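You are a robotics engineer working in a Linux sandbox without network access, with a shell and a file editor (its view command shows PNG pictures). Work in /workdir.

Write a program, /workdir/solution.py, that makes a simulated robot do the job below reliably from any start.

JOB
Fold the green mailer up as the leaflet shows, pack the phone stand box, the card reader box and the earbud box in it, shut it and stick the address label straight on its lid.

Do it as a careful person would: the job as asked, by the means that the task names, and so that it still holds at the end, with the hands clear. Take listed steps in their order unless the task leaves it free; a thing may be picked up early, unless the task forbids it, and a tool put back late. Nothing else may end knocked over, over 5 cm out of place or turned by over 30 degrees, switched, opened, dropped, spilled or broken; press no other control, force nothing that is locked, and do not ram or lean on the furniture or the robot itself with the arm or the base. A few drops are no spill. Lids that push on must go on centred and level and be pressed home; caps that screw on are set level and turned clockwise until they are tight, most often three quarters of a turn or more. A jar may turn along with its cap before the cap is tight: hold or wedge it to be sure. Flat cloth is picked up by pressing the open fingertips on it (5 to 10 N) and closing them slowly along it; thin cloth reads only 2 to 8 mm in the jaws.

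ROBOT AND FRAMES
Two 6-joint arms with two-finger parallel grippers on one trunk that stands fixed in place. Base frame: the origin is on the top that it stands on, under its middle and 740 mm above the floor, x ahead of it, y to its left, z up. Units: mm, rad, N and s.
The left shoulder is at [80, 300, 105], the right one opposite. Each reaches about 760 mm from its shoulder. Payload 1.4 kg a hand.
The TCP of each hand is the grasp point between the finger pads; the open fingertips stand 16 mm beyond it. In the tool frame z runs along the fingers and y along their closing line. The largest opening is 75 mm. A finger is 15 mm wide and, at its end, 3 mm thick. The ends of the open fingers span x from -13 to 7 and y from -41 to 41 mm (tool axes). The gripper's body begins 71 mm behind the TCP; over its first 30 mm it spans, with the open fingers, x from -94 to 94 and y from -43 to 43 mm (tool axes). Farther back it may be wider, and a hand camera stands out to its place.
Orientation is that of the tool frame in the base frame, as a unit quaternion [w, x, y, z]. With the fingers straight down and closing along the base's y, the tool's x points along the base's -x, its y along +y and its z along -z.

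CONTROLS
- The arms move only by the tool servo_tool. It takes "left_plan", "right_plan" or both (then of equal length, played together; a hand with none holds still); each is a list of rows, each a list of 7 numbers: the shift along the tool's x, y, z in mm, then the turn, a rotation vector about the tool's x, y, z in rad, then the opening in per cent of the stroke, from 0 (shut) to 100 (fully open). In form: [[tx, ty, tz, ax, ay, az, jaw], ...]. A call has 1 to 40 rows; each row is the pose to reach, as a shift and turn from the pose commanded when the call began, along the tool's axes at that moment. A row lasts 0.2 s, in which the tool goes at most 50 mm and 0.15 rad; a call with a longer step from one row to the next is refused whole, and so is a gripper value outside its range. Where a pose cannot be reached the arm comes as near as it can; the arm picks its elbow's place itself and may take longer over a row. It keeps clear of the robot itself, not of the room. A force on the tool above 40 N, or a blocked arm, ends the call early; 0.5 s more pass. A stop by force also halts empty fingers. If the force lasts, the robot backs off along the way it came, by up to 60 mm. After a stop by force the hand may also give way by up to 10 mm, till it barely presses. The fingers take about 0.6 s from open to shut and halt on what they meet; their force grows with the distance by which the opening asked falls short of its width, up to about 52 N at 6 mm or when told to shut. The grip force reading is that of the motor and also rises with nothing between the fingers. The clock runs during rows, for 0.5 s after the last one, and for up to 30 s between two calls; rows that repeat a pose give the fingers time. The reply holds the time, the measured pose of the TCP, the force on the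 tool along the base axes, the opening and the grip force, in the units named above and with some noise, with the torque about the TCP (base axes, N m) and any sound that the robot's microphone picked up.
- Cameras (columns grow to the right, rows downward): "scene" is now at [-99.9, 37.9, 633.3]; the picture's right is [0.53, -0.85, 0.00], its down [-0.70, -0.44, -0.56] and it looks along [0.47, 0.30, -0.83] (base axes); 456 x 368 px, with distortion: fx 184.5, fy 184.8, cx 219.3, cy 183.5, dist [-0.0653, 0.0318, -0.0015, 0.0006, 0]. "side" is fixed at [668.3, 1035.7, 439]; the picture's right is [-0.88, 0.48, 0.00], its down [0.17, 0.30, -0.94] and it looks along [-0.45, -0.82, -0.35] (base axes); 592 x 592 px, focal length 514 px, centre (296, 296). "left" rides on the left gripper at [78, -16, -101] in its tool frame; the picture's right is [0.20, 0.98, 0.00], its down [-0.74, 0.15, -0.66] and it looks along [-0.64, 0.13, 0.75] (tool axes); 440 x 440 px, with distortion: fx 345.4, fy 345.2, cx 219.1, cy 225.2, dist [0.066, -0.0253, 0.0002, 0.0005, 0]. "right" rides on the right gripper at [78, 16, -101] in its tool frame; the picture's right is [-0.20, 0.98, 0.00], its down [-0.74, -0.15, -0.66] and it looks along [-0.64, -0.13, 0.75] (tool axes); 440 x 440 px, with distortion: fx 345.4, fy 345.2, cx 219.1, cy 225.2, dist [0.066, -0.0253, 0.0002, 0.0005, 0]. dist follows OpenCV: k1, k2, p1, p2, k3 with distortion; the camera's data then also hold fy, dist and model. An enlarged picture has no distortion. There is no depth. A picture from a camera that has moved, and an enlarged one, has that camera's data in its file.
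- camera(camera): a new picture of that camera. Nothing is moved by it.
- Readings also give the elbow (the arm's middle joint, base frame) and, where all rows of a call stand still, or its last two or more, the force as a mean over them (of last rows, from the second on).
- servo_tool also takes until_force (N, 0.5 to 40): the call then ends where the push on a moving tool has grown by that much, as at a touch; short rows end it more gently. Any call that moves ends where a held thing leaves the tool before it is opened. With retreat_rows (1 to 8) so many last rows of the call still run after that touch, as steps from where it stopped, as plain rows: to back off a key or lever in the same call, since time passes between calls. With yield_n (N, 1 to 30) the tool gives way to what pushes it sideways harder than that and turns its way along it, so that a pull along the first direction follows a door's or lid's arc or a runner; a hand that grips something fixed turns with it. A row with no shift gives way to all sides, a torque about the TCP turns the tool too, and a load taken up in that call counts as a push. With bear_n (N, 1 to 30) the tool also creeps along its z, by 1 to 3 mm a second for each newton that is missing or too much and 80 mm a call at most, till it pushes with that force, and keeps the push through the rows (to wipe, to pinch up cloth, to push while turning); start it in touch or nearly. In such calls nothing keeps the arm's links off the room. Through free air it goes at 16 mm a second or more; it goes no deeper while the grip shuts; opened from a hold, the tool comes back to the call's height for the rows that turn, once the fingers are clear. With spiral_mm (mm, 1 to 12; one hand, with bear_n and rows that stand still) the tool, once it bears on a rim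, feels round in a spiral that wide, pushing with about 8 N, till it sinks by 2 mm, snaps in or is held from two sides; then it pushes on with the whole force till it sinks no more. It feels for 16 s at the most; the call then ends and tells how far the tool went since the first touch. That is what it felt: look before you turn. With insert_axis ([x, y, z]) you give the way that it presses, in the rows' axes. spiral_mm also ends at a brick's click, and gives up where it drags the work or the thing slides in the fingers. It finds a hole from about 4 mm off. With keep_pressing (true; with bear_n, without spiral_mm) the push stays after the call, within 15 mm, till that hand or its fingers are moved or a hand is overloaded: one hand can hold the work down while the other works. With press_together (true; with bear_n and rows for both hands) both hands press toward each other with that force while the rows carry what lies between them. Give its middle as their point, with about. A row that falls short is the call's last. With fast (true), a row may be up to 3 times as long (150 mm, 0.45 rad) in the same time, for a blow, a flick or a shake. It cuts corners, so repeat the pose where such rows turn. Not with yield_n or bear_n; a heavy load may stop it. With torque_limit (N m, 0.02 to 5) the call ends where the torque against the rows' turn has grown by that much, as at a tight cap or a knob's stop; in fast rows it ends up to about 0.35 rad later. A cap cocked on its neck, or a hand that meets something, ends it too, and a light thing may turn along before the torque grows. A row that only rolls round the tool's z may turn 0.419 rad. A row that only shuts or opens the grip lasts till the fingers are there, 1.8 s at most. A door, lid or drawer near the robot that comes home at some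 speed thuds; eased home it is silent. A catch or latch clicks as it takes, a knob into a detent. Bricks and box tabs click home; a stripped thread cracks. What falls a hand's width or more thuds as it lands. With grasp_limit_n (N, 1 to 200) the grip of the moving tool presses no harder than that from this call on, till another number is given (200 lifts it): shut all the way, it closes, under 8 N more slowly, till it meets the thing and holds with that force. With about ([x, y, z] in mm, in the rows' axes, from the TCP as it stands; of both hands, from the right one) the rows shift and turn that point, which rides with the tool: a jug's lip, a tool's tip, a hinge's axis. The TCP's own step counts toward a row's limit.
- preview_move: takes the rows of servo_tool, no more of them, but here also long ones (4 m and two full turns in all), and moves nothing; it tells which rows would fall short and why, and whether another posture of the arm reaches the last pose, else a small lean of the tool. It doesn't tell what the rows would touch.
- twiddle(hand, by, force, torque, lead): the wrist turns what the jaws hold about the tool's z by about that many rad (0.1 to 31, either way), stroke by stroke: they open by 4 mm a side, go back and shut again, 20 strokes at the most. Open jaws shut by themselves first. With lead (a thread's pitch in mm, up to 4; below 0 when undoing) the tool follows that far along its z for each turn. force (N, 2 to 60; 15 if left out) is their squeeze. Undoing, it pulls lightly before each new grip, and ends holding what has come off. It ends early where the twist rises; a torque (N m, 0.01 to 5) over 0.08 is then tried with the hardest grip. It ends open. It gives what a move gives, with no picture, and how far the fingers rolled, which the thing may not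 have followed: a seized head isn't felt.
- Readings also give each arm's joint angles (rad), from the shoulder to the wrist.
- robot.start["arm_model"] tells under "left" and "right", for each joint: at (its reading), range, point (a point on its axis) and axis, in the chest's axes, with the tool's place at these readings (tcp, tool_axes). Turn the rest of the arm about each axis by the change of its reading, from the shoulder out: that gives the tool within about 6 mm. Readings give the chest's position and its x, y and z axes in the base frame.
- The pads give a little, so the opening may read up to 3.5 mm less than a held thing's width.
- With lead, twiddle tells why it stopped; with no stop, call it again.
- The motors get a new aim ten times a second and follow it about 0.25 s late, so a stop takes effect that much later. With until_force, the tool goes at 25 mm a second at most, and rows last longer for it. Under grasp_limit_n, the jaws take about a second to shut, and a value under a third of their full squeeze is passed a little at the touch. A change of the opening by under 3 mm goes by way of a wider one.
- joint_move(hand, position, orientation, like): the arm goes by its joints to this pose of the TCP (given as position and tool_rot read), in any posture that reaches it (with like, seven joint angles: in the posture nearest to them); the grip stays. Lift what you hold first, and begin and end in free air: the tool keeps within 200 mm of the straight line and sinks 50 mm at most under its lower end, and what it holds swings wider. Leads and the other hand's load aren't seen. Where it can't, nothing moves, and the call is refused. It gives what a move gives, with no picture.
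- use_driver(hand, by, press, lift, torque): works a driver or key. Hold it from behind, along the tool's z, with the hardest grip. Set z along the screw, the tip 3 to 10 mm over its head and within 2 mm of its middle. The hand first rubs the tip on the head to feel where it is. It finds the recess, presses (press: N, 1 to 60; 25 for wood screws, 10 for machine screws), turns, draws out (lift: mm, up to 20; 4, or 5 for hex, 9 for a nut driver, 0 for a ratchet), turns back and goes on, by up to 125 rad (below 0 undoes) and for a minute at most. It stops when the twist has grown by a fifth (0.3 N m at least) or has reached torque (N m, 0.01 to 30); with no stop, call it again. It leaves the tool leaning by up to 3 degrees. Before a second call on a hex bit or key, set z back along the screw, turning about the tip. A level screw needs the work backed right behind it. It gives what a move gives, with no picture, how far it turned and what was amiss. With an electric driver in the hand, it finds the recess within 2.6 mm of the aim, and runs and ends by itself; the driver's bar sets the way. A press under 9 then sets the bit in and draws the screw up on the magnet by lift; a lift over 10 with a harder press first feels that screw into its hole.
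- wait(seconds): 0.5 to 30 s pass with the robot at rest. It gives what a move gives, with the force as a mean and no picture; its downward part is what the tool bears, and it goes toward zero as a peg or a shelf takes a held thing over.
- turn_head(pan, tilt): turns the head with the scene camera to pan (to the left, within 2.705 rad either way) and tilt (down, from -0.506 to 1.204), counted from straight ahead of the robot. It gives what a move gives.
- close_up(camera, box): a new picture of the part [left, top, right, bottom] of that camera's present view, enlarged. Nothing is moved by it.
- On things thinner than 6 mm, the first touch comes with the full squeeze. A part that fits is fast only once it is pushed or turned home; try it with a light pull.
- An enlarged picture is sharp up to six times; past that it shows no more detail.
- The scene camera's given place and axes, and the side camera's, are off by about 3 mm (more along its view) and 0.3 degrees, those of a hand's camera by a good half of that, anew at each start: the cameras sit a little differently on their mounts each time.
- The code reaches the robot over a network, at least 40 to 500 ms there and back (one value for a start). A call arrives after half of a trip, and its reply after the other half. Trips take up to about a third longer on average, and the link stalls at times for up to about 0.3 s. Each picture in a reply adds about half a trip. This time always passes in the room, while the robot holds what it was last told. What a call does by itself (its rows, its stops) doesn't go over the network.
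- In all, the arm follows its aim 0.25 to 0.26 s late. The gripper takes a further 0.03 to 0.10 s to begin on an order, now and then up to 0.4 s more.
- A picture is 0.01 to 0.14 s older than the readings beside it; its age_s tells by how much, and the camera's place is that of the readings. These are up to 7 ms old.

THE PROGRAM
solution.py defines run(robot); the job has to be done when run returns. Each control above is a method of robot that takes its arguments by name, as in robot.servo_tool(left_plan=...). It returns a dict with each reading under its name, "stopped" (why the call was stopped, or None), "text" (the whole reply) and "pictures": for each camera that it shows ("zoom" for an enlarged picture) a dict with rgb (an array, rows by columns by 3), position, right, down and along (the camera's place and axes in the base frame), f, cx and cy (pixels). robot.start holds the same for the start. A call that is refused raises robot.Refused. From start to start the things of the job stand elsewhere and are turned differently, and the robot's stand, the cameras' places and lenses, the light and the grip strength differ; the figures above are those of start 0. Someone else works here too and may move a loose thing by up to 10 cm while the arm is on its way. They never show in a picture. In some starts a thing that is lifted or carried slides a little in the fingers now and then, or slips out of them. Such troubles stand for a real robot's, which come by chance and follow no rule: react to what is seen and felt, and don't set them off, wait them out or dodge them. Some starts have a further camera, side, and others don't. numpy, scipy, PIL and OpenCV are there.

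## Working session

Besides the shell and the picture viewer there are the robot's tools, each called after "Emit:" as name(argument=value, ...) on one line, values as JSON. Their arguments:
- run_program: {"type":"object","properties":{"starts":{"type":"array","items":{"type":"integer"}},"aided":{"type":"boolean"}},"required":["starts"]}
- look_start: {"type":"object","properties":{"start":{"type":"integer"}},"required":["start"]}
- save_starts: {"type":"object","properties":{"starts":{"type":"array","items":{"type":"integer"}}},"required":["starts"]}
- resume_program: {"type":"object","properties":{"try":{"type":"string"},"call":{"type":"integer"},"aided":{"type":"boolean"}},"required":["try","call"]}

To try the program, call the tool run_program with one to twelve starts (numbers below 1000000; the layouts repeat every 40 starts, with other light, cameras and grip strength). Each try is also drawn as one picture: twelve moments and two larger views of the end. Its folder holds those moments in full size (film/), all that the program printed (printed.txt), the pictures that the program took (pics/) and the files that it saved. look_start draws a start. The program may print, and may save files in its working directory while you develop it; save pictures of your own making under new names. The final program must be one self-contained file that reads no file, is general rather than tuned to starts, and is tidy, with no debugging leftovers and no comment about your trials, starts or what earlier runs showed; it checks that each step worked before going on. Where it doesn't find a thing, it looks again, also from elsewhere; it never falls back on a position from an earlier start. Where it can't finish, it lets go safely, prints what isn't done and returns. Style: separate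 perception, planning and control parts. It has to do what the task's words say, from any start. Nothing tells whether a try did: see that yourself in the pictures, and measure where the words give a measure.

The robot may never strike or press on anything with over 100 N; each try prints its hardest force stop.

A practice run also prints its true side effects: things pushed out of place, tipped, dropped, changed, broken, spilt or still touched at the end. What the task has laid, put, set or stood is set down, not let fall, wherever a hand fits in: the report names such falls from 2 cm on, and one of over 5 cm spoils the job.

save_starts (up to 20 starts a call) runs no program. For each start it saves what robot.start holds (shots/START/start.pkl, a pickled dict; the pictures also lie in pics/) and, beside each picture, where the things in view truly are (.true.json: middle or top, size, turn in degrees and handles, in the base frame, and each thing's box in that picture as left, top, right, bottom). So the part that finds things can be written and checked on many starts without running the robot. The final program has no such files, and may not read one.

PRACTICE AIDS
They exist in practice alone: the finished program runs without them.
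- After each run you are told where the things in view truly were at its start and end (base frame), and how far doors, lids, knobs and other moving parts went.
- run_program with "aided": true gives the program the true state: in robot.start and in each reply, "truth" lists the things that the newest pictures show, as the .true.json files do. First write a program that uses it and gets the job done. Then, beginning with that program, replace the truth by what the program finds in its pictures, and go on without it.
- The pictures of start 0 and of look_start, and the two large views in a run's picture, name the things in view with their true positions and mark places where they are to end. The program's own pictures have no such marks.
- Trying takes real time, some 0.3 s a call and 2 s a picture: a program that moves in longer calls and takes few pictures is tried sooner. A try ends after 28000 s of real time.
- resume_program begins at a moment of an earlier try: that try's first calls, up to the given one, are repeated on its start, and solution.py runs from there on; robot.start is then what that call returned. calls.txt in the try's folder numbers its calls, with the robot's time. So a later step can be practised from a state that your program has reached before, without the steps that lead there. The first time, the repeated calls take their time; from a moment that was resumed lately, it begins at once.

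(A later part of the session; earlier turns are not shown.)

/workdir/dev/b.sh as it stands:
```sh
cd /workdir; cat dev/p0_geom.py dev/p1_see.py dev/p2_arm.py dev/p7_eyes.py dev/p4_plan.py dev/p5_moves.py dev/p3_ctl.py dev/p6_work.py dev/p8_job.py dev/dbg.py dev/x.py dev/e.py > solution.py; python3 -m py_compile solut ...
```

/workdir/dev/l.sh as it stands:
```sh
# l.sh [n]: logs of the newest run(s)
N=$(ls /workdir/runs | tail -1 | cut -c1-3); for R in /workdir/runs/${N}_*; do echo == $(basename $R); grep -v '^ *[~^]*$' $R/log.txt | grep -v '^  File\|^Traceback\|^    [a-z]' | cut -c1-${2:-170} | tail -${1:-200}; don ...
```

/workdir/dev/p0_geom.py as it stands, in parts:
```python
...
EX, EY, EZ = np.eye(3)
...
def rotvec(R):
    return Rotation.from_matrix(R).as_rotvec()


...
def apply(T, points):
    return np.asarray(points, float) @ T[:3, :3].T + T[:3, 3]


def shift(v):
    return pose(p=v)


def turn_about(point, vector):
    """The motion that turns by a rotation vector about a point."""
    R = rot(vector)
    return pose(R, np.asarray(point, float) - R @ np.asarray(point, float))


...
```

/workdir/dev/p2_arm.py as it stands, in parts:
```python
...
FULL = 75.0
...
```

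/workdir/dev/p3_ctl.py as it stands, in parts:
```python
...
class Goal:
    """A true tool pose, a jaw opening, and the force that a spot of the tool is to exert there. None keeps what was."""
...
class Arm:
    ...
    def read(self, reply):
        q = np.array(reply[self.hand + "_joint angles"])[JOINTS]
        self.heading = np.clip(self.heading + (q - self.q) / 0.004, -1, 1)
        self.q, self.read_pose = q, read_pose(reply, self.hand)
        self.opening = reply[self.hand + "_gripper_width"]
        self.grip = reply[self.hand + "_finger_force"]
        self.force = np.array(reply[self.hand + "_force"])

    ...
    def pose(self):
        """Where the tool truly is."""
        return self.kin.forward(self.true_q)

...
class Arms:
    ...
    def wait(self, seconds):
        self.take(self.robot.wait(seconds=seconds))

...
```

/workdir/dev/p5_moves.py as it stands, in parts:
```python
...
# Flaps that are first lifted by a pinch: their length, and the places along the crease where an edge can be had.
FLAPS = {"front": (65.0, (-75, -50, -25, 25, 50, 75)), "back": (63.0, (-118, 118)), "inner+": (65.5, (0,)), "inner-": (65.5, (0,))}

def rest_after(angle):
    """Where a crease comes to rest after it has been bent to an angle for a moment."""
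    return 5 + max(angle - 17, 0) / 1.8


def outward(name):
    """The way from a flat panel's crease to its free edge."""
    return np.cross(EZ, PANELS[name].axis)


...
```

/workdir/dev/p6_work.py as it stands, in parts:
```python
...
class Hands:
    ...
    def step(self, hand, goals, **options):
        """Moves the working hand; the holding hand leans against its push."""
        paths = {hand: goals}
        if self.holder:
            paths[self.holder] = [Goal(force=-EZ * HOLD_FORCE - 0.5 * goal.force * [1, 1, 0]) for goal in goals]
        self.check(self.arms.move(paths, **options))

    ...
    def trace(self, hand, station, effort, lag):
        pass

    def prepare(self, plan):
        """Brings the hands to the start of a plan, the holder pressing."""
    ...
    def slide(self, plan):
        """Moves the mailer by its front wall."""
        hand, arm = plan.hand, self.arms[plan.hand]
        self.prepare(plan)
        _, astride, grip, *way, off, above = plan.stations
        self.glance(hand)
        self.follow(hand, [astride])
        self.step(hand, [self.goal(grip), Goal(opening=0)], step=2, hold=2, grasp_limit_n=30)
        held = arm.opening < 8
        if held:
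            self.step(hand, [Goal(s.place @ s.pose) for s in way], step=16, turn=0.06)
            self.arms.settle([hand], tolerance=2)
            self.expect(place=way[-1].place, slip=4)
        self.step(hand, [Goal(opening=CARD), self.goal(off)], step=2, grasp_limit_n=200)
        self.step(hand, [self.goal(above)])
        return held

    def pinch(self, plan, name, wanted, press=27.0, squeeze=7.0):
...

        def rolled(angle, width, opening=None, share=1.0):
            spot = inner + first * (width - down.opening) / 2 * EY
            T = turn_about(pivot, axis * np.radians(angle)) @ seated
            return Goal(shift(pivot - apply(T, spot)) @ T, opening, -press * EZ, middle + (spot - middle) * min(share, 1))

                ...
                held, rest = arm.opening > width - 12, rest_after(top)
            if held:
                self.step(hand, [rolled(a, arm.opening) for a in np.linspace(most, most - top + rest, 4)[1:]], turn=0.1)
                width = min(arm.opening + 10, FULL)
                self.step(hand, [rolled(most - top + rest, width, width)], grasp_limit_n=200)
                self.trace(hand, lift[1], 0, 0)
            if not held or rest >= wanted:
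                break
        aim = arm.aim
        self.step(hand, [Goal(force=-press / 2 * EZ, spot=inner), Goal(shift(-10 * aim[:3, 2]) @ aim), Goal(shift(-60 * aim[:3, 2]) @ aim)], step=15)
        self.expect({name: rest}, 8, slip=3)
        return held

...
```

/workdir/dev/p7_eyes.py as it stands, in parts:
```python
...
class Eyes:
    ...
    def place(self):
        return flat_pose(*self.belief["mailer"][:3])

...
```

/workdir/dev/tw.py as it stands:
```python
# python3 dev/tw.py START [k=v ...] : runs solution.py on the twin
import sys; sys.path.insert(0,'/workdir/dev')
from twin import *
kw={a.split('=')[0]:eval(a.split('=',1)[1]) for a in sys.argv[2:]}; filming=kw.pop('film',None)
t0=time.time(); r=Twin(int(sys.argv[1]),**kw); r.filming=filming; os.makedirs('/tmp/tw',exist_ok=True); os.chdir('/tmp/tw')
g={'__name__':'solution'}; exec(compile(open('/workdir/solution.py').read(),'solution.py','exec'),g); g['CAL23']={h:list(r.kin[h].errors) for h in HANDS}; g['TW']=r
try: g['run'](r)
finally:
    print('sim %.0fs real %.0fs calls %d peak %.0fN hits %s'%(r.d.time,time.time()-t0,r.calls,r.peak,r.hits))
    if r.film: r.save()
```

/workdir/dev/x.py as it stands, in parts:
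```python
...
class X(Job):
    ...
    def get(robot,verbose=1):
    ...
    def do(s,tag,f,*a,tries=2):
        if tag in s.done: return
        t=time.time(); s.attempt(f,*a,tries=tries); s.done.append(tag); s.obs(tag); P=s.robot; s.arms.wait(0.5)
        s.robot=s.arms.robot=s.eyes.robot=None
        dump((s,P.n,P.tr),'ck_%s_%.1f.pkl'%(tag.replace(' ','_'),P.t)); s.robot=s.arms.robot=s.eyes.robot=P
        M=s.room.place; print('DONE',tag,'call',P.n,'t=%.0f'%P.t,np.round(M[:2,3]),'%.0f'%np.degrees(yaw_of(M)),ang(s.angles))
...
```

```bash
cd /workdir; python3 - <<'E'
s=open('dev/p6_work.py').read()
old=s[s.index("        def rolled(angle, width, opening=None, share=1.0):"):s.index("        aim = arm.aim\n        self.step(hand, [Goal(force=-press / 2")]
s=s.replace(old,'''        inward = self.room.place[:3, :3] @ -outward(name)

        def rolled(angle, width, opening=None, share=1.0, pull=0.0):
            spot = inner + first * (width - down.opening) / 2 * EY
            T = turn_about(pivot, axis * np.radians(angle)) @ seated
            return Goal(shift(pivot - apply(T, spot)) @ T, opening, pull * inward - press * EZ, middle + (spot - middle) * min(share, 1))

        def say():
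            self.trace(hand, down, 0, np.degrees(rotvec(arm.pose[:3, :3] @ seated[:3, :3].T) @ axis))

        if rest < 3:
            self.step(hand, [rolled(a, length + 3, 0, a) for a in [*np.linspace(0, 4, 20), 5, 6, 7, 8, 8]], grasp_limit_n=squeeze)
            say()
            width, held, rest = arm.opening, arm.opening > length - 6, 4.0
            self.step(hand, [rolled(a, width) for a in (6, 4.5, 3, 3)])
            self.step(hand, [rolled(3, down.opening, down.opening), rolled(3, down.opening), rolled(1.2, down.opening)], grasp_limit_n=200)
            say()
        while held and rest < wanted:
            start = max(rest - 12, 1.2) if name == "back" else 1.2
            width = length * np.cos(np.radians(rest - start)) + 5
            self.step(hand, [rolled(start, arm.opening)])
            self.step(hand, [rolled(start + a, width, 0) for a in np.linspace(0, 2, 8)], grasp_limit_n=squeeze)
            say()
            width, top = arm.opening, most - start + rest + 2
            rise = [rolled(a, width, pull=self.A * min((a - start) / 8, 1)) for a in np.linspace(start + 3, most, 14)]
            for k in range(0, 14, self.SPLIT):
                self.step(hand, rise[k:k + self.SPLIT], turn=0.1, grasp_limit_n=self.G if rest < 15 else 10)
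                say()
                if arm.opening < width - 15:
                    break
            self.arms.wait(1.5)
            held = arm.opening > width - 15
            if held:
                rest = rest_after(top)
                self.step(hand, [rolled(a, arm.opening) for a in np.linspace(most, most - top + rest, 4)[1:]], turn=0.1)
                width = min(arm.opening + 10, FULL)
                self.step(hand, [rolled(most - top + rest, width, width)], grasp_limit_n=200)
                say()
''')
s=s.replace('''        hand, arm = plan.hand, self.arms[plan.hand]
        self.prepare(plan)
        _, near, _, down, *lift''','''        hand, arm, press = plan.hand, self.arms[plan.hand], self.P
        self.prepare(plan)
        _, near, _, down, *lift''')
open('dev/p6_work.py','w').write(s)
E
cat > dev/e.py <<'E'
def main(robot):
    c=X.get(robot,1); print(os.getcwd())
    c.do('survey',c.survey)
    y=c.room.place[1,3]; c.SPLIT=2
    c.P,c.G,c.A=(33,14,0) if y<110 else (33,13,6) if y<190 else (27,13,6) if y<215 else (33,18,6)
    print(c.P,c.G,c.A)
    for n in ('front','inner+'):
        try: c.do(n,c.lift,n,20,tries=1)
        except Trouble as t: print(t)
E
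sh dev/b.sh; python3 dev/tw.py 18 >/dev/null 2>&1; cut -c1-150 /tmp/tw/log.txt | head -40
```

```text
/tmp/tw
DONE survey call 33 t=48 [271. 169.] 13 
33 13 6
PLAN left 0.4 b0 d90 -> b0 d35 
  near [95 24 14] e [1 0 0] f0 l0.0 w74.5 g0 [1 2 3] M[0 0] y0 t0 
  feel 0.4
  feel -2.6
  down [94 22  7] e [ 0 -2  4] f0 l8.6 w65.1 g7 [-1 -5 27] M[1 0] y0 t0 front=8
  down [101  22   3] e [ 7 -2  0] f0 l2.6 w74.4 g0 [-1  1 30] M[ 0 -1] y-0 t0 
  down [95 22  4] e [ 1 -2  1] f0 l3.8 w60.7 g7 [ 1  0 30] M[ 0 -1] y-0 t0 front=2
  down [95 22  7] e [ 1 -2  4] f0 l9.8 w59.6 g13 [10 -1 33] M[-1 -1] y-0 t0 front=8
  down [93 22 12] e [-1 -2  9] f0 l17.4 w58.9 g13 [12  1 26] M[-2 -1] y0 t0 front=15
  down [76 21  8] e [-19  -3   5] f0 l21.3 w27.5 g0 [ 9 -2 18] M[-3 -1] y0 t0 
lift: the front flap did not stay up
the front flap did not stay up
PLAN left 0.6 b180 d82 -> b100 d35 
lift: stopped in row 2 (left hand): force 88 N
stopped in row 2 (left hand): force 88 N
```

```bash
cd /workdir; tail -20 /tmp/tw/log.txt | cut -c1-150; cat dev/tw.py; grep -n "force %\|force .* N" dev/twin.py | head; wc -l dev/twin.py
```

```text
/tmp/tw
DONE survey call 33 t=48 [271. 169.] 13 
33 13 6
PLAN left 0.4 b0 d90 -> b0 d35 
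  near [95 24 14] e [1 0 0] f0 l0.0 w74.5 g0 [1 2 3] M[0 0] y0 t0 
  feel 0.4
  feel -2.6
  down [94 22  7] e [ 0 -2  4] f0 l8.6 w65.1 g7 [-1 -5 27] M[1 0] y0 t0 front=8
  down [101  22   3] e [ 7 -2  0] f0 l2.6 w74.4 g0 [-1  1 30] M[ 0 -1] y-0 t0 
  down [95 22  4] e [ 1 -2  1] f0 l3.8 w60.7 g7 [ 1  0 30] M[ 0 -1] y-0 t0 front=2
  down [95 22  7] e [ 1 -2  4] f0 l9.8 w59.6 g13 [10 -1 33] M[-1 -1] y-0 t0 front=8
  down [93 22 12] e [-1 -2  9] f0 l17.4 w58.9 g13 [12  1 26] M[-2 -1] y0 t0 front=15
  down [76 21  8] e [-19  -3   5] f0 l21.3 w27.5 g0 [ 9 -2 18] M[-3 -1] y0 t0 
lift: the front flap did not stay up
the front flap did not stay up
PLAN left 0.6 b180 d82 -> b100 d35 
lift: stopped in row 2 (left hand): force 88 N
stopped in row 2 (left hand): force 88 N
# python3 dev/tw.py START [k=v ...] : runs solution.py on the twin
import sys; sys.path.insert(0,'/workdir/dev')
from twin import *
kw={a.split('=')[0]:eval(a.split('=',1)[1]) for a in sys.argv[2:]}; filming=kw.pop('film',None)
t0=time.time(); r=Twin(int(sys.argv[1]),**kw); r.filming=filming; os.makedirs('/tmp/tw',exist_ok=True); os.chdir('/tmp/tw')
g={'__name__':'solution'}; exec(compile(open('/workdir/solution.py').read(),'solution.py','exec'),g); g['CAL23']={h:list(r.kin[h].errors) for h in HANDS}; g['TW']=r
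try: g['run'](r)
finally:
    print('sim %.0fs real %.0fs calls %d peak %.0fN hits %s'%(r.d.time,time.time()-t0,r.calls,r.peak,r.hits))
    if r.film: r.save()
141:                if np.linalg.norm(f)>40 or (until_force and np.linalg.norm(f-f0[h])>until_force): stopped=f'stopped in row {i+1} ({h} hand): force {np.linalg.norm(f):.0f} N'
214 dev/twin.py
```

Emit:
run_program(starts=[18,23,9,30], aided=true)

```text
start 18: the program ran to its end; ended at 98 s after 51 calls; force stops 0; side effects: none; picture: runs/042_start18/film.png
truly, at the start (base frame, mm): green mailer middle [271.0, 169.0, 2.0], turned 103.0 degrees; phone stand box middle [226.0, -181.0, 9.0], turned -142.0 degrees; green mailer inside top [267.0, 168.0, 3.0], turned 103.0 degrees; card reader box middle [108.0, -107.0, 9.0], turned -79.0 degrees; earbud box middle [344.0, -295.0, 10.0], turned -116.0 degrees; address label middle [263.0, 490.0, 75.0], turned 51.0 degrees; green mailer right front ear middle [332.0, 314.0, 2.0], turned to -0.0 degrees (shut 90.0, open 0.0); green mailer front wall middle [362.0, 190.0, 2.0], turned to 0.0 degrees (shut 90.0, open 0.0); green mailer right outer wall middle [240.0, 301.0, 2.0], turned to 0.0 degrees (shut 90.0, open 0.0); green mailer right wall top middle [232.0, 336.0, 2.0], turned to 0.0 degrees (shut 90.0, open 0.0); green mailer right inner wall middle [224.0, 371.0, 2.0], turned to 0.0 degrees (shut 90.0, open 0.0); green mailer left front ear middle [391.0, 66.0, 2.0], turned to -0.0 degrees (shut 90.0, open 0.0); green mailer right back ear middle [152.0, 272.0, 2.0], turned to 0.0 degrees (shut 90.0, open 0.0); label feeder middle [235.0, 514.0, 38.0], turned 51.0 degrees; green mailer back wall middle [179.0, 147.0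, 2.0], turned to -0.0 degrees (shut 90.0, open 0.0); green mailer left inner wall middle [319.0, -33.0, 2.0], turned to 0.0 degrees (shut 90.0, open 0.0)
truly, at the end (base frame, mm): green mailer middle [289.0, 174.0, 2.0], turned 105.0 degrees; phone stand box middle [226.0, -181.0, 9.0], turned -142.0 degrees; green mailer inside top [285.0, 173.0, 3.0], turned 105.0 degrees; card reader box middle [108.0, -107.0, 9.0], turned -79.0 degrees; earbud box middle [344.0, -295.0, 10.0], turned -116.0 degrees; address label middle [263.0, 490.0, 75.0], turned 51.0 degrees; green mailer front wall middle [379.0, 198.0, 2.0], turned to 0.0 degrees (shut 90.0, open 0.0); green mailer left front ear middle [411.0, 74.0, 2.0], turned to 0.4 degrees (shut 90.0, open 0.0); green mailer left outer wall middle [323.0, 42.0, 2.0], turned to 0.0 degrees (shut 90.0, open 0.0); green mailer left wall top middle [332.0, 8.0, 2.0], turned to 0.0 degrees (shut 90.0, open 0.0); green mailer right front ear middle [346.0, 321.0, 2.0], turned to 0.2 degrees (shut 90.0, open 0.0); green mailer back wall middle [198.0, 150.0, 2.0], turned to -0.0 degrees (shut 90.0, open 0.0); green mailer right outer wall middle [254.0, 306.0, 2.0], turned to 0.0 degrees (shut 90.0, open 0.0); green mailer left inner wall middle [341.0, -26.0, 2.0], turned to 0.0 degrees (shut 90.0, open 0.0); green mailer left back ear middle [231.0, 27.0, 2.0], turned to 0.0 degrees (shut 90.0, open 0.0); green mailer right wall top middle [245.0, 340.0, 2.0], turned to -0.0 degrees (shut 90.0, open 0.0)
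truly, parts that move: green mailer right front ear turns from 90 (shut) to 0 (open) degrees: -0 at the start, -0 to 0.2 on the way, 0.2 at the end; green mailer front wall turns from 90 (shut) to 0 (open) degrees: 0 at the start, 0 to 0.1 on the way, 0 at the end; green mailer right outer wall turns from 90 (shut) to 0 (open) degrees: 0 at the start, 0 to 0.1 on the way, 0 at the end; green mailer right wall top turns from 90 (shut) to 0 (open) degrees: 0 at the start, 0 to 0 on the way, -0 at the end; green mailer right inner wall turns from 90 (shut) to 0 (open) degrees: 0 at the start, 0 to 0 on the way, 0 at the end; green mailer left front ear turns from 90 (shut) to 0 (open) degrees: -0 at the start, -0 to 0.4 on the way, 0.4 at the end; green mailer right back ear turns from 90 (shut) to 0 (open) degrees: 0 at the start, 0 to 0 on the way, 0 at the end; green mailer back wall turns from 90 (shut) to 0 (open) degrees: -0 at the start, -0.1 to -0 on the way, -0 at the end

start 23: the program ran to its end; ended at 128 s after 73 calls; force stops 0; side effects: none; picture: runs/042_start23/film.png
truly, at the start (base frame, mm): green mailer middle [259.0, 95.0, 2.0], turned 86.0 degrees; phone stand box middle [284.0, -264.0, 9.0], turned 64.0 degrees; green mailer inside top [255.0, 95.0, 3.0], turned 86.0 degrees; card reader box middle [3.0, -109.0, 9.0], turned 95.0 degrees; earbud box middle [328.0, -152.0, 10.0], turned -24.0 degrees; address label middle [266.0, 519.0, 75.0], turned 106.0 degrees; green mailer right front ear middle [360.0, 216.0, 2.0], turned to -0.0 degrees (shut 90.0, open 0.0); green mailer right inner wall middle [272.0, 301.0, 2.0], turned to 0.0 degrees (shut 90.0, open 0.0); green mailer right wall top middle [270.0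, 266.0, 2.0], turned to 0.0 degrees (shut 90.0, open 0.0); green mailer right outer wall middle [268.0, 230.0, 2.0], turned to 0.0 degrees (shut 90.0, open 0.0); green mailer front wall middle [352.0, 89.0, 2.0], turned to 0.0 degrees (shut 90.0, open 0.0); green mailer right back ear middle [175.0, 228.0, 2.0], turned to 0.0 degrees (shut 90.0, open 0.0); green mailer left inner wall middle [246.0, -112.0, 2.0], turned to 0.0 degrees (shut 90.0, open 0.0); label feeder middle [230.0, 509.0, 38.0], turned 106.0 degrees; green mailer left front ear middle [343.0, -38.0, 2.0], turned to -0.0 degrees (shut 90.0, open 0.0); green mailer left wall top middle [248.0, -77.0, 2.0], turned to 0.0 degrees (shut 90.0, open 0.0)
truly, at the end (base frame, mm): green mailer middle [264.0, 98.0, 2.0], turned 86.0 degrees; phone stand box middle [284.0, -264.0, 9.0], turned 64.0 degrees; green mailer inside top [260.0, 98.0, 3.0], turned 86.0 degrees; card reader box middle [3.0, -109.0, 9.0], turned 95.0 degrees; earbud box middle [329.0, -152.0, 10.0], turned -24.0 degrees; address label middle [266.0, 519.0, 75.0], turned 106.0 degrees; green mailer right inner wall middle [279.0, 304.0, 2.0], turned to 1.0 degrees (shut 90.0, open 0.0); green mailer right wall top middle [276.0, 269.0, 2.0], turned to -0.3 degrees (shut 90.0, open 0.0); green mailer right outer wall middle [274.0, 233.0, 2.0], turned to 0.0 degrees (shut 90.0, open 0.0); green mailer right back ear middle [181.0, 232.0, 2.0], turned to 0.0 degrees (shut 90.0, open 0.0); green mailer right front ear middle [366.0, 218.0, 5.0], turned to 0.0 degrees (shut 90.0, open 0.0); label feeder middle [230.0, 509.0, 38.0], turned 106.0 degrees; green mailer right lid wing middle [86.0, 227.0, 2.0], turned to 0.0 degrees (shut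 90.0, open 0.0); green mailer back wall middle [170.0, 105.0, 2.0], turned to -0.0 degrees (shut 90.0, open 0.0); green mailer front wall middle [357.0, 91.0, 5.0], turned to 5.7 degrees (shut 90.0, open 0.0); green mailer lid middle [78.0, 111.0, 2.0], turned to 0.0 degrees (shut 90.0, open 0.0)
truly, parts that move: green mailer right front ear turns from 90 (shut) to 0 (open) degrees: -0 at the start, -0 to -0 on the way, 0 at the end; green mailer right inner wall turns from 90 (shut) to 0 (open) degrees: 0 at the start, 0 to 1.6 on the way, 1 at the end; green mailer right wall top turns from 90 (shut) to 0 (open) degrees: 0 at the start, -0.9 to 0.1 on the way, -0.3 at the end; green mailer right outer wall turns from 90 (shut) to 0 (open) degrees: 0 at the start, 0 to 0.1 on the way, 0 at the end; green mailer front wall turns from 90 (shut) to 0 (open) degrees: 0 at the start, 0 to 24.8 on the way, 5.7 at the end; green mailer right back ear turns from 90 (shut) to 0 (open) degrees: 0 at the start, 0 to 0 on the way, 0 at the end; green mailer left inner wall turns from 90 (shut) to 0 (open) degrees: 0 at the start, 0 to 0 on the way, 0 at the end; green mailer left front ear turns from 90 (shut) to 0 (open) degrees: -0 at the start, -0 to -0 on the way, 0 at the end

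start 9: the program ran to its end; ended at 152 s after 75 calls; force stops 1, the hardest at 40 N; side effects: none; picture: runs/042_start9/film.png
truly, at the start (base frame, mm): green mailer middle [296.0, 206.0, 2.0], turned 77.0 degrees; phone stand box middle [236.0, -88.0, 9.0], turned -79.0 degrees; green mailer inside top [292.0, 207.0, 3.0], turned 77.0 degrees; card reader box middle [102.0, -4.0, 9.0], turned 67.0 degrees; earbud box middle [354.0, -126.0, 10.0], turned -66.0 degrees; address label middle [48.0, 491.0, 75.0], turned 83.0 degrees; green mailer right front ear middle [415.0, 308.0, 2.0], turned to -0.0 degrees (shut 90.0, open 0.0); green mailer right outer wall middle [327.0, 338.0, 2.0], turned to 0.0 degrees (shut 90.0, open 0.0); green mailer right wall top middle [336.0, 373.0, 2.0], turned to 0.0 degrees (shut 90.0, open 0.0); green mailer front wall middle [387.0, 184.0, 2.0], turned to 0.0 degrees (shut 90.0, open 0.0); green mailer right inner wall middle [344.0, 407.0, 2.0], turned to 0.0 degrees (shut 90.0, open 0.0); green mailer right back ear middle [235.0, 351.0, 2.0], turned to 0.0 degrees (shut 90.0, open 0.0); green mailer back wall middle [204.0, 228.0, 2.0], turned to -0.0 degrees (shut 90.0, open 0.0); green mailer left front ear middle [356.0, 60.0, 2.0], turned to -0.0 degrees (shut 90.0, open 0.0); green mailer left outer wall middle [264.0, 74.0, 2.0], turned to 0.0 degrees (shut 90.0, open 0.0); green mailer right lid wing middle [141.0, 362.0, 2.0], turned to 0.0 degrees (shut 90.0, open 0.0)
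truly, at the end (base frame, mm): green mailer middle [286.0, 204.0, 2.0], turned 76.0 degrees; phone stand box middle [236.0, -89.0, 9.0], turned -79.0 degrees; green mailer inside top [282.0, 205.0, 3.0], turned 76.0 degrees; card reader box middle [102.0, -4.0, 9.0], turned 67.0 degrees; earbud box middle [354.0, -126.0, 10.0], turned -66.0 degrees; address label middle [48.0, 491.0, 75.0], turned 83.0 degrees; green mailer right inner wall middle [337.0, 402.0, 13.0], turned to 22.5 degrees (shut 90.0, open 0.0); green mailer right wall top middle [329.0, 370.0, 2.0], turned to -0.7 degrees (shut 90.0, open 0.0); green mailer right outer wall middle [320.0, 336.0, 2.0], turned to 0.1 degrees (shut 90.0, open 0.0); green mailer right back ear middle [228.0, 350.0, 2.0], turned to 0.0 degrees (shut 90.0, open 0.0); green mailer right front ear middle [407.0, 304.0, 2.0], turned to 0.2 degrees (shut 90.0, open 0.0); green mailer left inner wall middle [234.0, 3.0, 2.0], turned to -0.0 degrees (shut 90.0, open 0.0); green mailer left wall top middle [243.0, 38.0, 2.0], turned to -0.0 degrees (shut 90.0, open 0.0); green mailer left outer wall middle [252.0, 72.0, 2.0], turned to 0.1 degrees (shut 90.0, open 0.0); green mailer left front ear middle [344.0, 57.0, 2.0], turned to 0.2 degrees (shut 90.0, open 0.0); green mailer right lid wing middle [133.0, 363.0, 2.0], turned to 0.1 degrees (shut 90.0, open 0.0)
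truly, parts that move: green mailer right front ear turns from 90 (shut) to 0 (open) degrees: -0 at the start, -0 to 0.2 on the way, 0.2 at the end; green mailer right outer wall turns from 90 (shut) to 0 (open) degrees: 0 at the start, -0.2 to 0.4 on the way, 0.1 at the end; green mailer right wall top turns from 90 (shut) to 0 (open) degrees: 0 at the start, -1.8 to 13.9 on the way, -0.7 at the end; green mailer front wall turns from 90 (shut) to 0 (open) degrees: 0 at the start, 0 to 8.5 on the way, 0 at the end; green mailer right inner wall turns from 90 (shut) to 0 (open) degrees: 0 at the start, 0 to 54.8 on the way, 22.5 at the end; green mailer right back ear turns from 90 (shut) to 0 (open) degrees: 0 at the start, 0 to 0 on the way, 0 at the end; green mailer back wall turns from 90 (shut) to 0 (open) degrees: -0 at the start, -0 to -0 on the way, -0 at the end; green mailer left front ear turns from 90 (shut) to 0 (open) degrees: -0 at the start, -0 to 0.2 on the way, 0.2 at the end

start 30: the program ran to its end; ended at 182 s after 87 calls; force stops 0; side effects: none; picture: runs/042_start30/film.png
truly, at the start (base frame, mm): green mailer middle [259.0, 227.0, 2.0], turned 102.0 degrees; phone stand box middle [158.0, -229.0, 9.0], turned 93.0 degrees; green mailer inside top [255.0, 227.0, 3.0], turned 102.0 degrees; card reader box middle [60.0, -160.0, 9.0], turned -119.0 degrees; earbud box middle [145.0, -20.0, 10.0], turned -34.0 degrees; address label middle [61.0, 491.0, 75.0], turned 93.0 degrees; green mailer front wall middle [351.0, 247.0, 2.0], turned to 0.0 degrees (shut 90.0, open 0.0); green mailer right front ear middle [323.0, 371.0, 2.0], turned to -0.0 degrees (shut 90.0, open 0.0); green mailer left front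 ear middle [376.0, 122.0, 2.0], turned to -0.0 degrees (shut 90.0, open 0.0); green mailer right outer wall middle [230.0, 360.0, 2.0], turned to 0.0 degrees (shut 90.0, open 0.0); green mailer right wall top middle [223.0, 395.0, 2.0], turned to 0.0 degrees (shut 90.0, open 0.0); green mailer right inner wall middle [216.0, 430.0, 2.0], turned to 0.0 degrees (shut 90.0, open 0.0); green mailer left outer wall middle [287.0, 94.0, 2.0], turned to 0.0 degrees (shut 90.0, open 0.0); green mailer back wall middle [167.0, 208.0, 2.0], turned to -0.0 degrees (shut 90.0, open 0.0); green mailer left wall top middle [295.0, 59.0, 2.0], turned to 0.0 degrees (shut 90.0, open 0.0); green mailer right back ear middle [142.0, 333.0, 2.0], turned to 0.0 degrees (shut 90.0, open 0.0)
truly, at the end (base frame, mm): green mailer middle [262.0, 225.0, 2.0], turned 102.0 degrees; phone stand box middle [158.0, -229.0, 9.0], turned 93.0 degrees; green mailer inside top [258.0, 224.0, 3.0], turned 102.0 degrees; card reader box middle [60.0, -160.0, 9.0], turned -119.0 degrees; earbud box middle [145.0, -20.0, 10.0], turned -34.0 degrees; address label middle [61.0, 491.0, 75.0], turned 93.0 degrees; green mailer right inner wall middle [219.0, 426.0, 12.0], turned to 19.9 degrees (shut 90.0, open 0.0); green mailer right wall top middle [226.0, 393.0, 2.0], turned to -1.4 degrees (shut 90.0, open 0.0); green mailer right outer wall middle [234.0, 358.0, 2.0], turned to 0.1 degrees (shut 90.0, open 0.0); green mailer right back ear middle [145.0, 330.0, 2.0], turned to 0.0 degrees (shut 90.0, open 0.0); green mailer right front ear middle [326.0, 369.0, 2.0], turned to 0.0 degrees (shut 90.0, open 0.0); green mailer right lid wing middle [55.0, 299.0, 2.0], turned to 0.0 degrees (shut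 90.0, open 0.0); green mailer back wall middle [170.0, 205.0, 2.0], turned to -0.0 degrees (shut 90.0, open 0.0); green mailer front wall middle [354.0, 244.0, 2.0], turned to 0.1 degrees (shut 90.0, open 0.0); label feeder middle [24.0, 489.0, 38.0], turned 93.0 degrees; green mailer lid middle [80.0, 186.0, 2.0], turned to 0.0 degrees (shut 90.0, open 0.0)
truly, parts that move: green mailer front wall turns from 90 (shut) to 0 (open) degrees: 0 at the start, 0 to 9.5 on the way, 0.1 at the end; green mailer right front ear turns from 90 (shut) to 0 (open) degrees: -0 at the start, -0 to -0 on the way, 0 at the end; green mailer left front ear turns from 90 (shut) to 0 (open) degrees: -0 at the start, -0 to -0 on the way, 0 at the end; green mailer right outer wall turns from 90 (shut) to 0 (open) degrees: 0 at the start, -2.1 to 0.3 on the way, 0.1 at the end; green mailer right wall top turns from 90 (shut) to 0 (open) degrees: 0 at the start, -6.4 to 5.5 on the way, -1.4 at the end; green mailer right inner wall turns from 90 (shut) to 0 (open) degrees: 0 at the start, 0 to 58 on the way, 19.9 at the end; green mailer left outer wall turns from 90 (shut) to 0 (open) degrees: 0 at the start, 0 to 0.1 on the way, 0 at the end; green mailer back wall turns from 90 (shut) to 0 (open) degrees: -0 at the start, -0.1 to -0 on the way, -0 at the end
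```

```bash
cd /workdir; sh dev/l.sh 200 130
```

```text
== 042_start18
/workdir/runs/042_start18
DONE survey call 34 t=65 [269. 169.] 13 
33 13 6
PLAN left 0.4 b0 d90 -> b0 d35 
  near [ 94 -26  13] e [ 0  0 -1] f0 l0.0 w75.1 g0 [ 3 -3 -2] M[2 0] y-0 t0 
  feel 0.6
  feel -3.1
  down [ 84 -25   4] e [-10   1   1] f0 l6.3 w42.7 g0 [-3  2 16] M[ 4 -1] y-0 t0 
  down [ 70 -23   5] e [-24   3   2] f0 l-3.8 w72.9 g0 [-11  -3  28] M[15 -1] y2 t0 
lift: the front flap did not stay up
the front flap did not stay up
lift: no way to do it was found
no way to do it was found
== 042_start23
/workdir/runs/042_start23
DONE survey call 33 t=60 [257.  94.] -4 
33 14 0
PLAN left 0.4 b0 d90 -> b0 d35 
  near [94 24 13] e [ 0  0 -1] f0 l0.0 w74.8 g0 [-3  0  0] M[3 0] y-0 t0 
  feel 0.6
  feel -2.3
  down [92 25  6] e [-2  1  3] f0 l8.3 w68.1 g5 [ 2 -3 23] M[4 0] y-0 t0 front=9
  down [96 26  2] e [ 2  2 -1] f0 l1.9 w74.6 g0 [ 0  0 24] M[3 0] y-0 t0 
  down [93 25  3] e [-1  1  0] f0 l3.2 w67.9 g5 [ 3 -4 23] M[3 0] y-0 t0 front=3
  down [91 25  5] e [-3  1  2] f0 l8.0 w67.5 g14 [ 3 -1 22] M[3 0] y-0 t0 front=8
  down [90 25 10] e [-5  1  7] f0 l15.6 w67.4 g12 [ 1 -1 22] M[3 0] y-0 t0 front=16
  down [87 25 14] e [-7  1 11] f0 l23.2 w66.7 g10 [ 2 -2 22] M[3 0] y-0 t0 front=25
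  down [80 25 14] e [-14   1  11] f0 l30.1 w44.5 g0 [-2  0 15] M[3 0] y-0 t0 front=6
lift: the front flap did not stay up
the front flap did not stay up
PLAN left 0.4 b0 d90 -> b90 d35 
  near [  3 207  14] e [2 0 0] f0 l0.0 w73.0 g0 [ 3 -1  1] M[ 3 -1] y1 t0 
  feel 1.0
  feel -2.0
  down [ -4 203   6] e [-5 -5  3] f0 l7.7 w44.6 g0 [ 0 -1 14] M[4 2] y1 t0 inner+=2
  down [ -5 217   4] e [-6  9  1] f0 l4.3 w74.5 g0 [ 1  3 27] M[3 3] y1 t0 
lift: the inner+ flap did not stay up
the inner+ flap did not stay up
== 042_start30
/workdir/runs/042_start30
DONE survey call 36 t=85 [259. 228.] 12 
33 18 6
PLAN left 0.4 b0 d90 -> b0 d35 
  near [ 94 -50  14] e [0 1 0] f0 l0.0 w74.8 g0 [-2  2  2] M[ 0 -1] y-0 t0 
  feel -0.7
  feel -2.2
  down [ 92 -48   6] e [-3  3  3] f0 l8.3 w69.3 g5 [ 3 -1 24] M[1 0] y-0 t0 front=10
  down [ 97 -48   1] e [ 3  3 -2] f0 l2.0 w75.0 g0 [-1 -1 25] M[1 0] y-0 t0 
  down [ 89 -48   2] e [-5  3 -1] f0 l2.7 w50.9 g4 [-3  0 24] M[1 0] y-0 t0 
  down [ 79 -47   3] e [-16   4   0] f0 l7.4 w36.8 g0 [ 1 -1 25] M[1 0] y-0 t0 
  down [ 68 -46   4] e [-26   5   1] f0 l13.0 w10.4 g0 [-1 -2 22] M[ 2 -1] y-0 t0 
lift: the front flap did not stay up
the front flap did not stay up
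PLAN left 0.4 b0 d90 -> b90 d35 
  near [  2 207  14] e [ 1 -1  0] f0 l0.0 w74.9 g0 [-1  0  3] M[1 0] y0 t0 
  feel -1.0
  feel -2.4
  down [ -1 205   6] e [-2 -3  3] f0 l8.5 w67.6 g5 [ 2  2 26] M[0 0] y0 t0 top+=5 inner+=5
  down [ -3 209   1] e [-4  1 -2] f0 l1.7 w74.8 g0 [ 1  1 28] M[0 0] y0 t0 
  down [  0 206   3] e [-1 -1  0] f0 l3.4 w66.5 g6 [ 1  2 26] M[0 0] y0 t0 inner+=4
  down [ -1 204   5] e [-2 -3  2] f0 l8.3 w65.9 g15 [ 1  3 28] M[0 0] y0 t0 inner+=9
  down [ -1 203   9] e [-2 -5  6] f0 l15.7 w65.8 g14 [ 0  2 27] M[0 0] y0 t0 top+=5 inner+=14
  down [  0 201  14] e [-1 -6 11] f0 l24.2 w65.2 g16 [ 1  3 25] M[0 0] y0 t0 top+=6 inner+=22
  down [  0 199  18] e [-1 -9 15] f0 l31.4 w64.4 g13 [ 0  2 24] M[0 0] y0 t0 top+=5 inner+=31
  down [  0 198  23] e [-1 -9 20] f0 l40.4 w59.2 g16 [-1  1 19] M[0 0] y0 t0 inner+=42
  down [ -1 195  25] e [ -2 -12  22] f0 l47.6 w58.8 g16 [-1  4 18] M[0 0] y0 t0 inner+=49
  down [ -2 191  29] e [ -3 -16  26] f0 l55.9 w55.5 g12 [-2  6 15] M[ 0 -1] y-1 t0 inner+=58
  down [  1 209  17] e [ 0  1 14] f0 l27.1 w63.6 g0 [ 1  0 23] M[ 0 -2] y-1 t1 outer+=-2 top+=-6 inner+=8
DONE inner+ call 87 t=182 [262. 225.] 12 inner+=20
== 042_start9
/workdir/runs/042_start9
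DONE survey call 33 t=68 [295. 206.] -13 
27 13 6
PLAN left 0.4 b0 d90 -> b0 d35 
  near [ 95 -50  14] e [0 1 0] f0 l0.0 w75.0 g0 [ 3  0 -1] M[1 0] y1 t0 
  feel 0.2
  feel -3.0
  down [ 96 -49   7] e [2 2 4] f0 l9.0 w67.0 g8 [ 4 -1 16] M[0 0] y-0 t0 front=8
  down [ 98 -49   1] e [ 4  2 -2] f0 l2.3 w73.9 g0 [-1  0 16] M[0 0] y-0 t0 
lift: stopped in row 3 (left hand): the force on the tool passed its limit at 40 N (the readings are from after the stop); the com
stopped in row 3 (left hand): the force on the tool passed its limit at 40 N (the readings are from after the stop); the commanded
PLAN left 0.4 b0 d90 -> b90 d35 
  near [  1 208  14] e [0 1 0] f0 l0.0 w75.1 g0 [2 0 2] M[-6  0] y-1 t0 
  feel 0.8
  feel -2.2
  down [  2 208   6] e [1 0 3] f0 l8.9 w70.3 g6 [ 3  4 24] M[-6  2] y-1 t0 top+=5 inner+=4
  down [  1 209   3] e [0 2 0] f0 l1.8 w74.9 g0 [ 1  1 24] M[-6  2] y-1 t0 top+=3
  down [  1 208   4] e [0 1 1] f0 l3.7 w70.6 g8 [ 2  3 23] M[-6  2] y-1 t0 top+=4 inner+=3
  down [  2 207   7] e [1 0 4] f0 l8.7 w69.7 g15 [ 0  4 21] M[-6  2] y-1 t0 top+=6 inner+=6
  down [  1 204  11] e [ 0 -3  8] f0 l16.0 w69.0 g13 [ 1  5 22] M[-6  2] y-1 t0 top+=10 inner+=11
  down [  3 204  16] e [ 2 -4 13] f0 l24.1 w68.0 g9 [ 3  4 22] M[-6  2] y-1 t0 top+=14 inner+=15
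  down [  3 203  20] e [ 2 -5 17] f0 l31.6 w63.9 g10 [ 2  4 15] M[-6  2] y-1 t0 top+=8 inner+=29
  down [  3 199  23] e [ 2 -8 20] f0 l39.6 w58.5 g10 [-2  7 12] M[-6 -2] y-1 t0 top+=4 inner+=40
  down [  3 195  25] e [  2 -12  22] f0 l46.9 w58.5 g11 [ 1  5 14] M[-7 -2] y-1 t0 top+=4 inner+=47
  down [  3 190  27] e [  2 -18  24] f0 l54.1 w57.8 g9 [ 1  5 14] M[-8 -4] y-2 t0 top+=3 inner+=55
  down [  1 205  16] e [ 0 -3 13] f0 l25.3 w66.8 g0 [ 3  1 20] M[-8 -4] y-1 t0 inner+=23
DONE inner+ call 75 t=152 [285. 205.] -15 inner+=22
```

```bash
cd /workdir; python3 - <<'E'
s=open('dev/p6_work.py').read()
old=s[s.index("        if rest < 3:\n"):s.index("            width, top = arm.opening, most - start")]
s=s.replace(old,'''        while held and rest < wanted:
            start = max(rest - 12, 0) if name == "back" else 0
            width = length * np.cos(np.radians(rest - start)) + 3
            self.step(hand, [rolled(start, arm.opening, share=0)])
            self.step(hand, [rolled(start + 3 * t, width, 0, t) for t in [0, 0, 0, *np.linspace(0, 1, 30)]], grasp_limit_n=squeeze)
            say()
            if arm.opening < width - 12:
                held = False
                break
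            if rest < 8:
                self.step(hand, [rolled(a, arm.opening, share=t) for a, t in ((1.5, 0.5), (0, 0), (-1, -0.3))], hold=3)
                say()
                self.step(hand, [rolled(a, arm.opening, share=t) for a, t in ((-1, -0.3), (-1, -0.3), (0, 0.3), (1, 1))], grasp_limit_n=self.G)
                say()
''')
open('dev/p6_work.py','w').write(s)
s=open('dev/p5_moves.py').read()
s=s.replace('(-118, 118)','(-112, 112)')
open('dev/p5_moves.py','w').write(s)
E
cat > dev/e.py <<'E'
def main(robot):
    c=X.get(robot,1)
    c.do('survey',c.survey); c.SPLIT=3
    c.P,c.G,c.A={18:(27,13,0),23:(27,13,4),9:(30,16,4),30:(30,16,0)}[int(os.getcwd().split('start')[-1]) if 'start' in os.getcwd() else 18]
    print(c.P,c.G,c.A)
    for n in ('front','back'):
        try: c.do(n,c.lift,n,20,tries=1)
        except Trouble as t: pass
E
sh dev/b.sh; python3 dev/tw.py 18 >/dev/null 2>&1; cut -c1-150 /tmp/tw/log.txt | tail -8
```

```text
  down [ -93 -107    6] e [ 1 -1  0] f0 l3.5 w63.2 g7 [-4  0 25] M[1 0] y-0 t0 back=2 be-=3
  down [ -93 -108    4] e [ 0 -1 -2] f0 l-0.2 w62.1 g7 [-3  1 32] M[1 0] y-0 t0 
  down [ -94 -107    5] e [-1 -1  0] f0 l2.2 w60.6 g13 [-6  0 30] M[1 0] y-0 t0 back=2
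  down [ -94 -107    9] e [ 0 -1  4] f0 l9.9 w58.7 g13 [-5  1 29] M[ 2 -1] y-1 t0 back=9 be-=3
  down [ -93 -107   12] e [ 1 -1  7] f0 l18.1 w57.8 g13 [-1  0 22] M[ 3 -1] y-1 t0 back=15
  down [ -91 -107   16] e [ 2 -1 11] f0 l26.1 w57.6 g13 [ 0  3 21] M[ 3 -1] y-1 t0 back=22
  down [ -72 -111    6] e [21 -4  1] f0 l30.1 w3.8 g13 [1 3 6] M[-4 -3] y-0 t0 be-=9
lift: the back flap did not stay up
```

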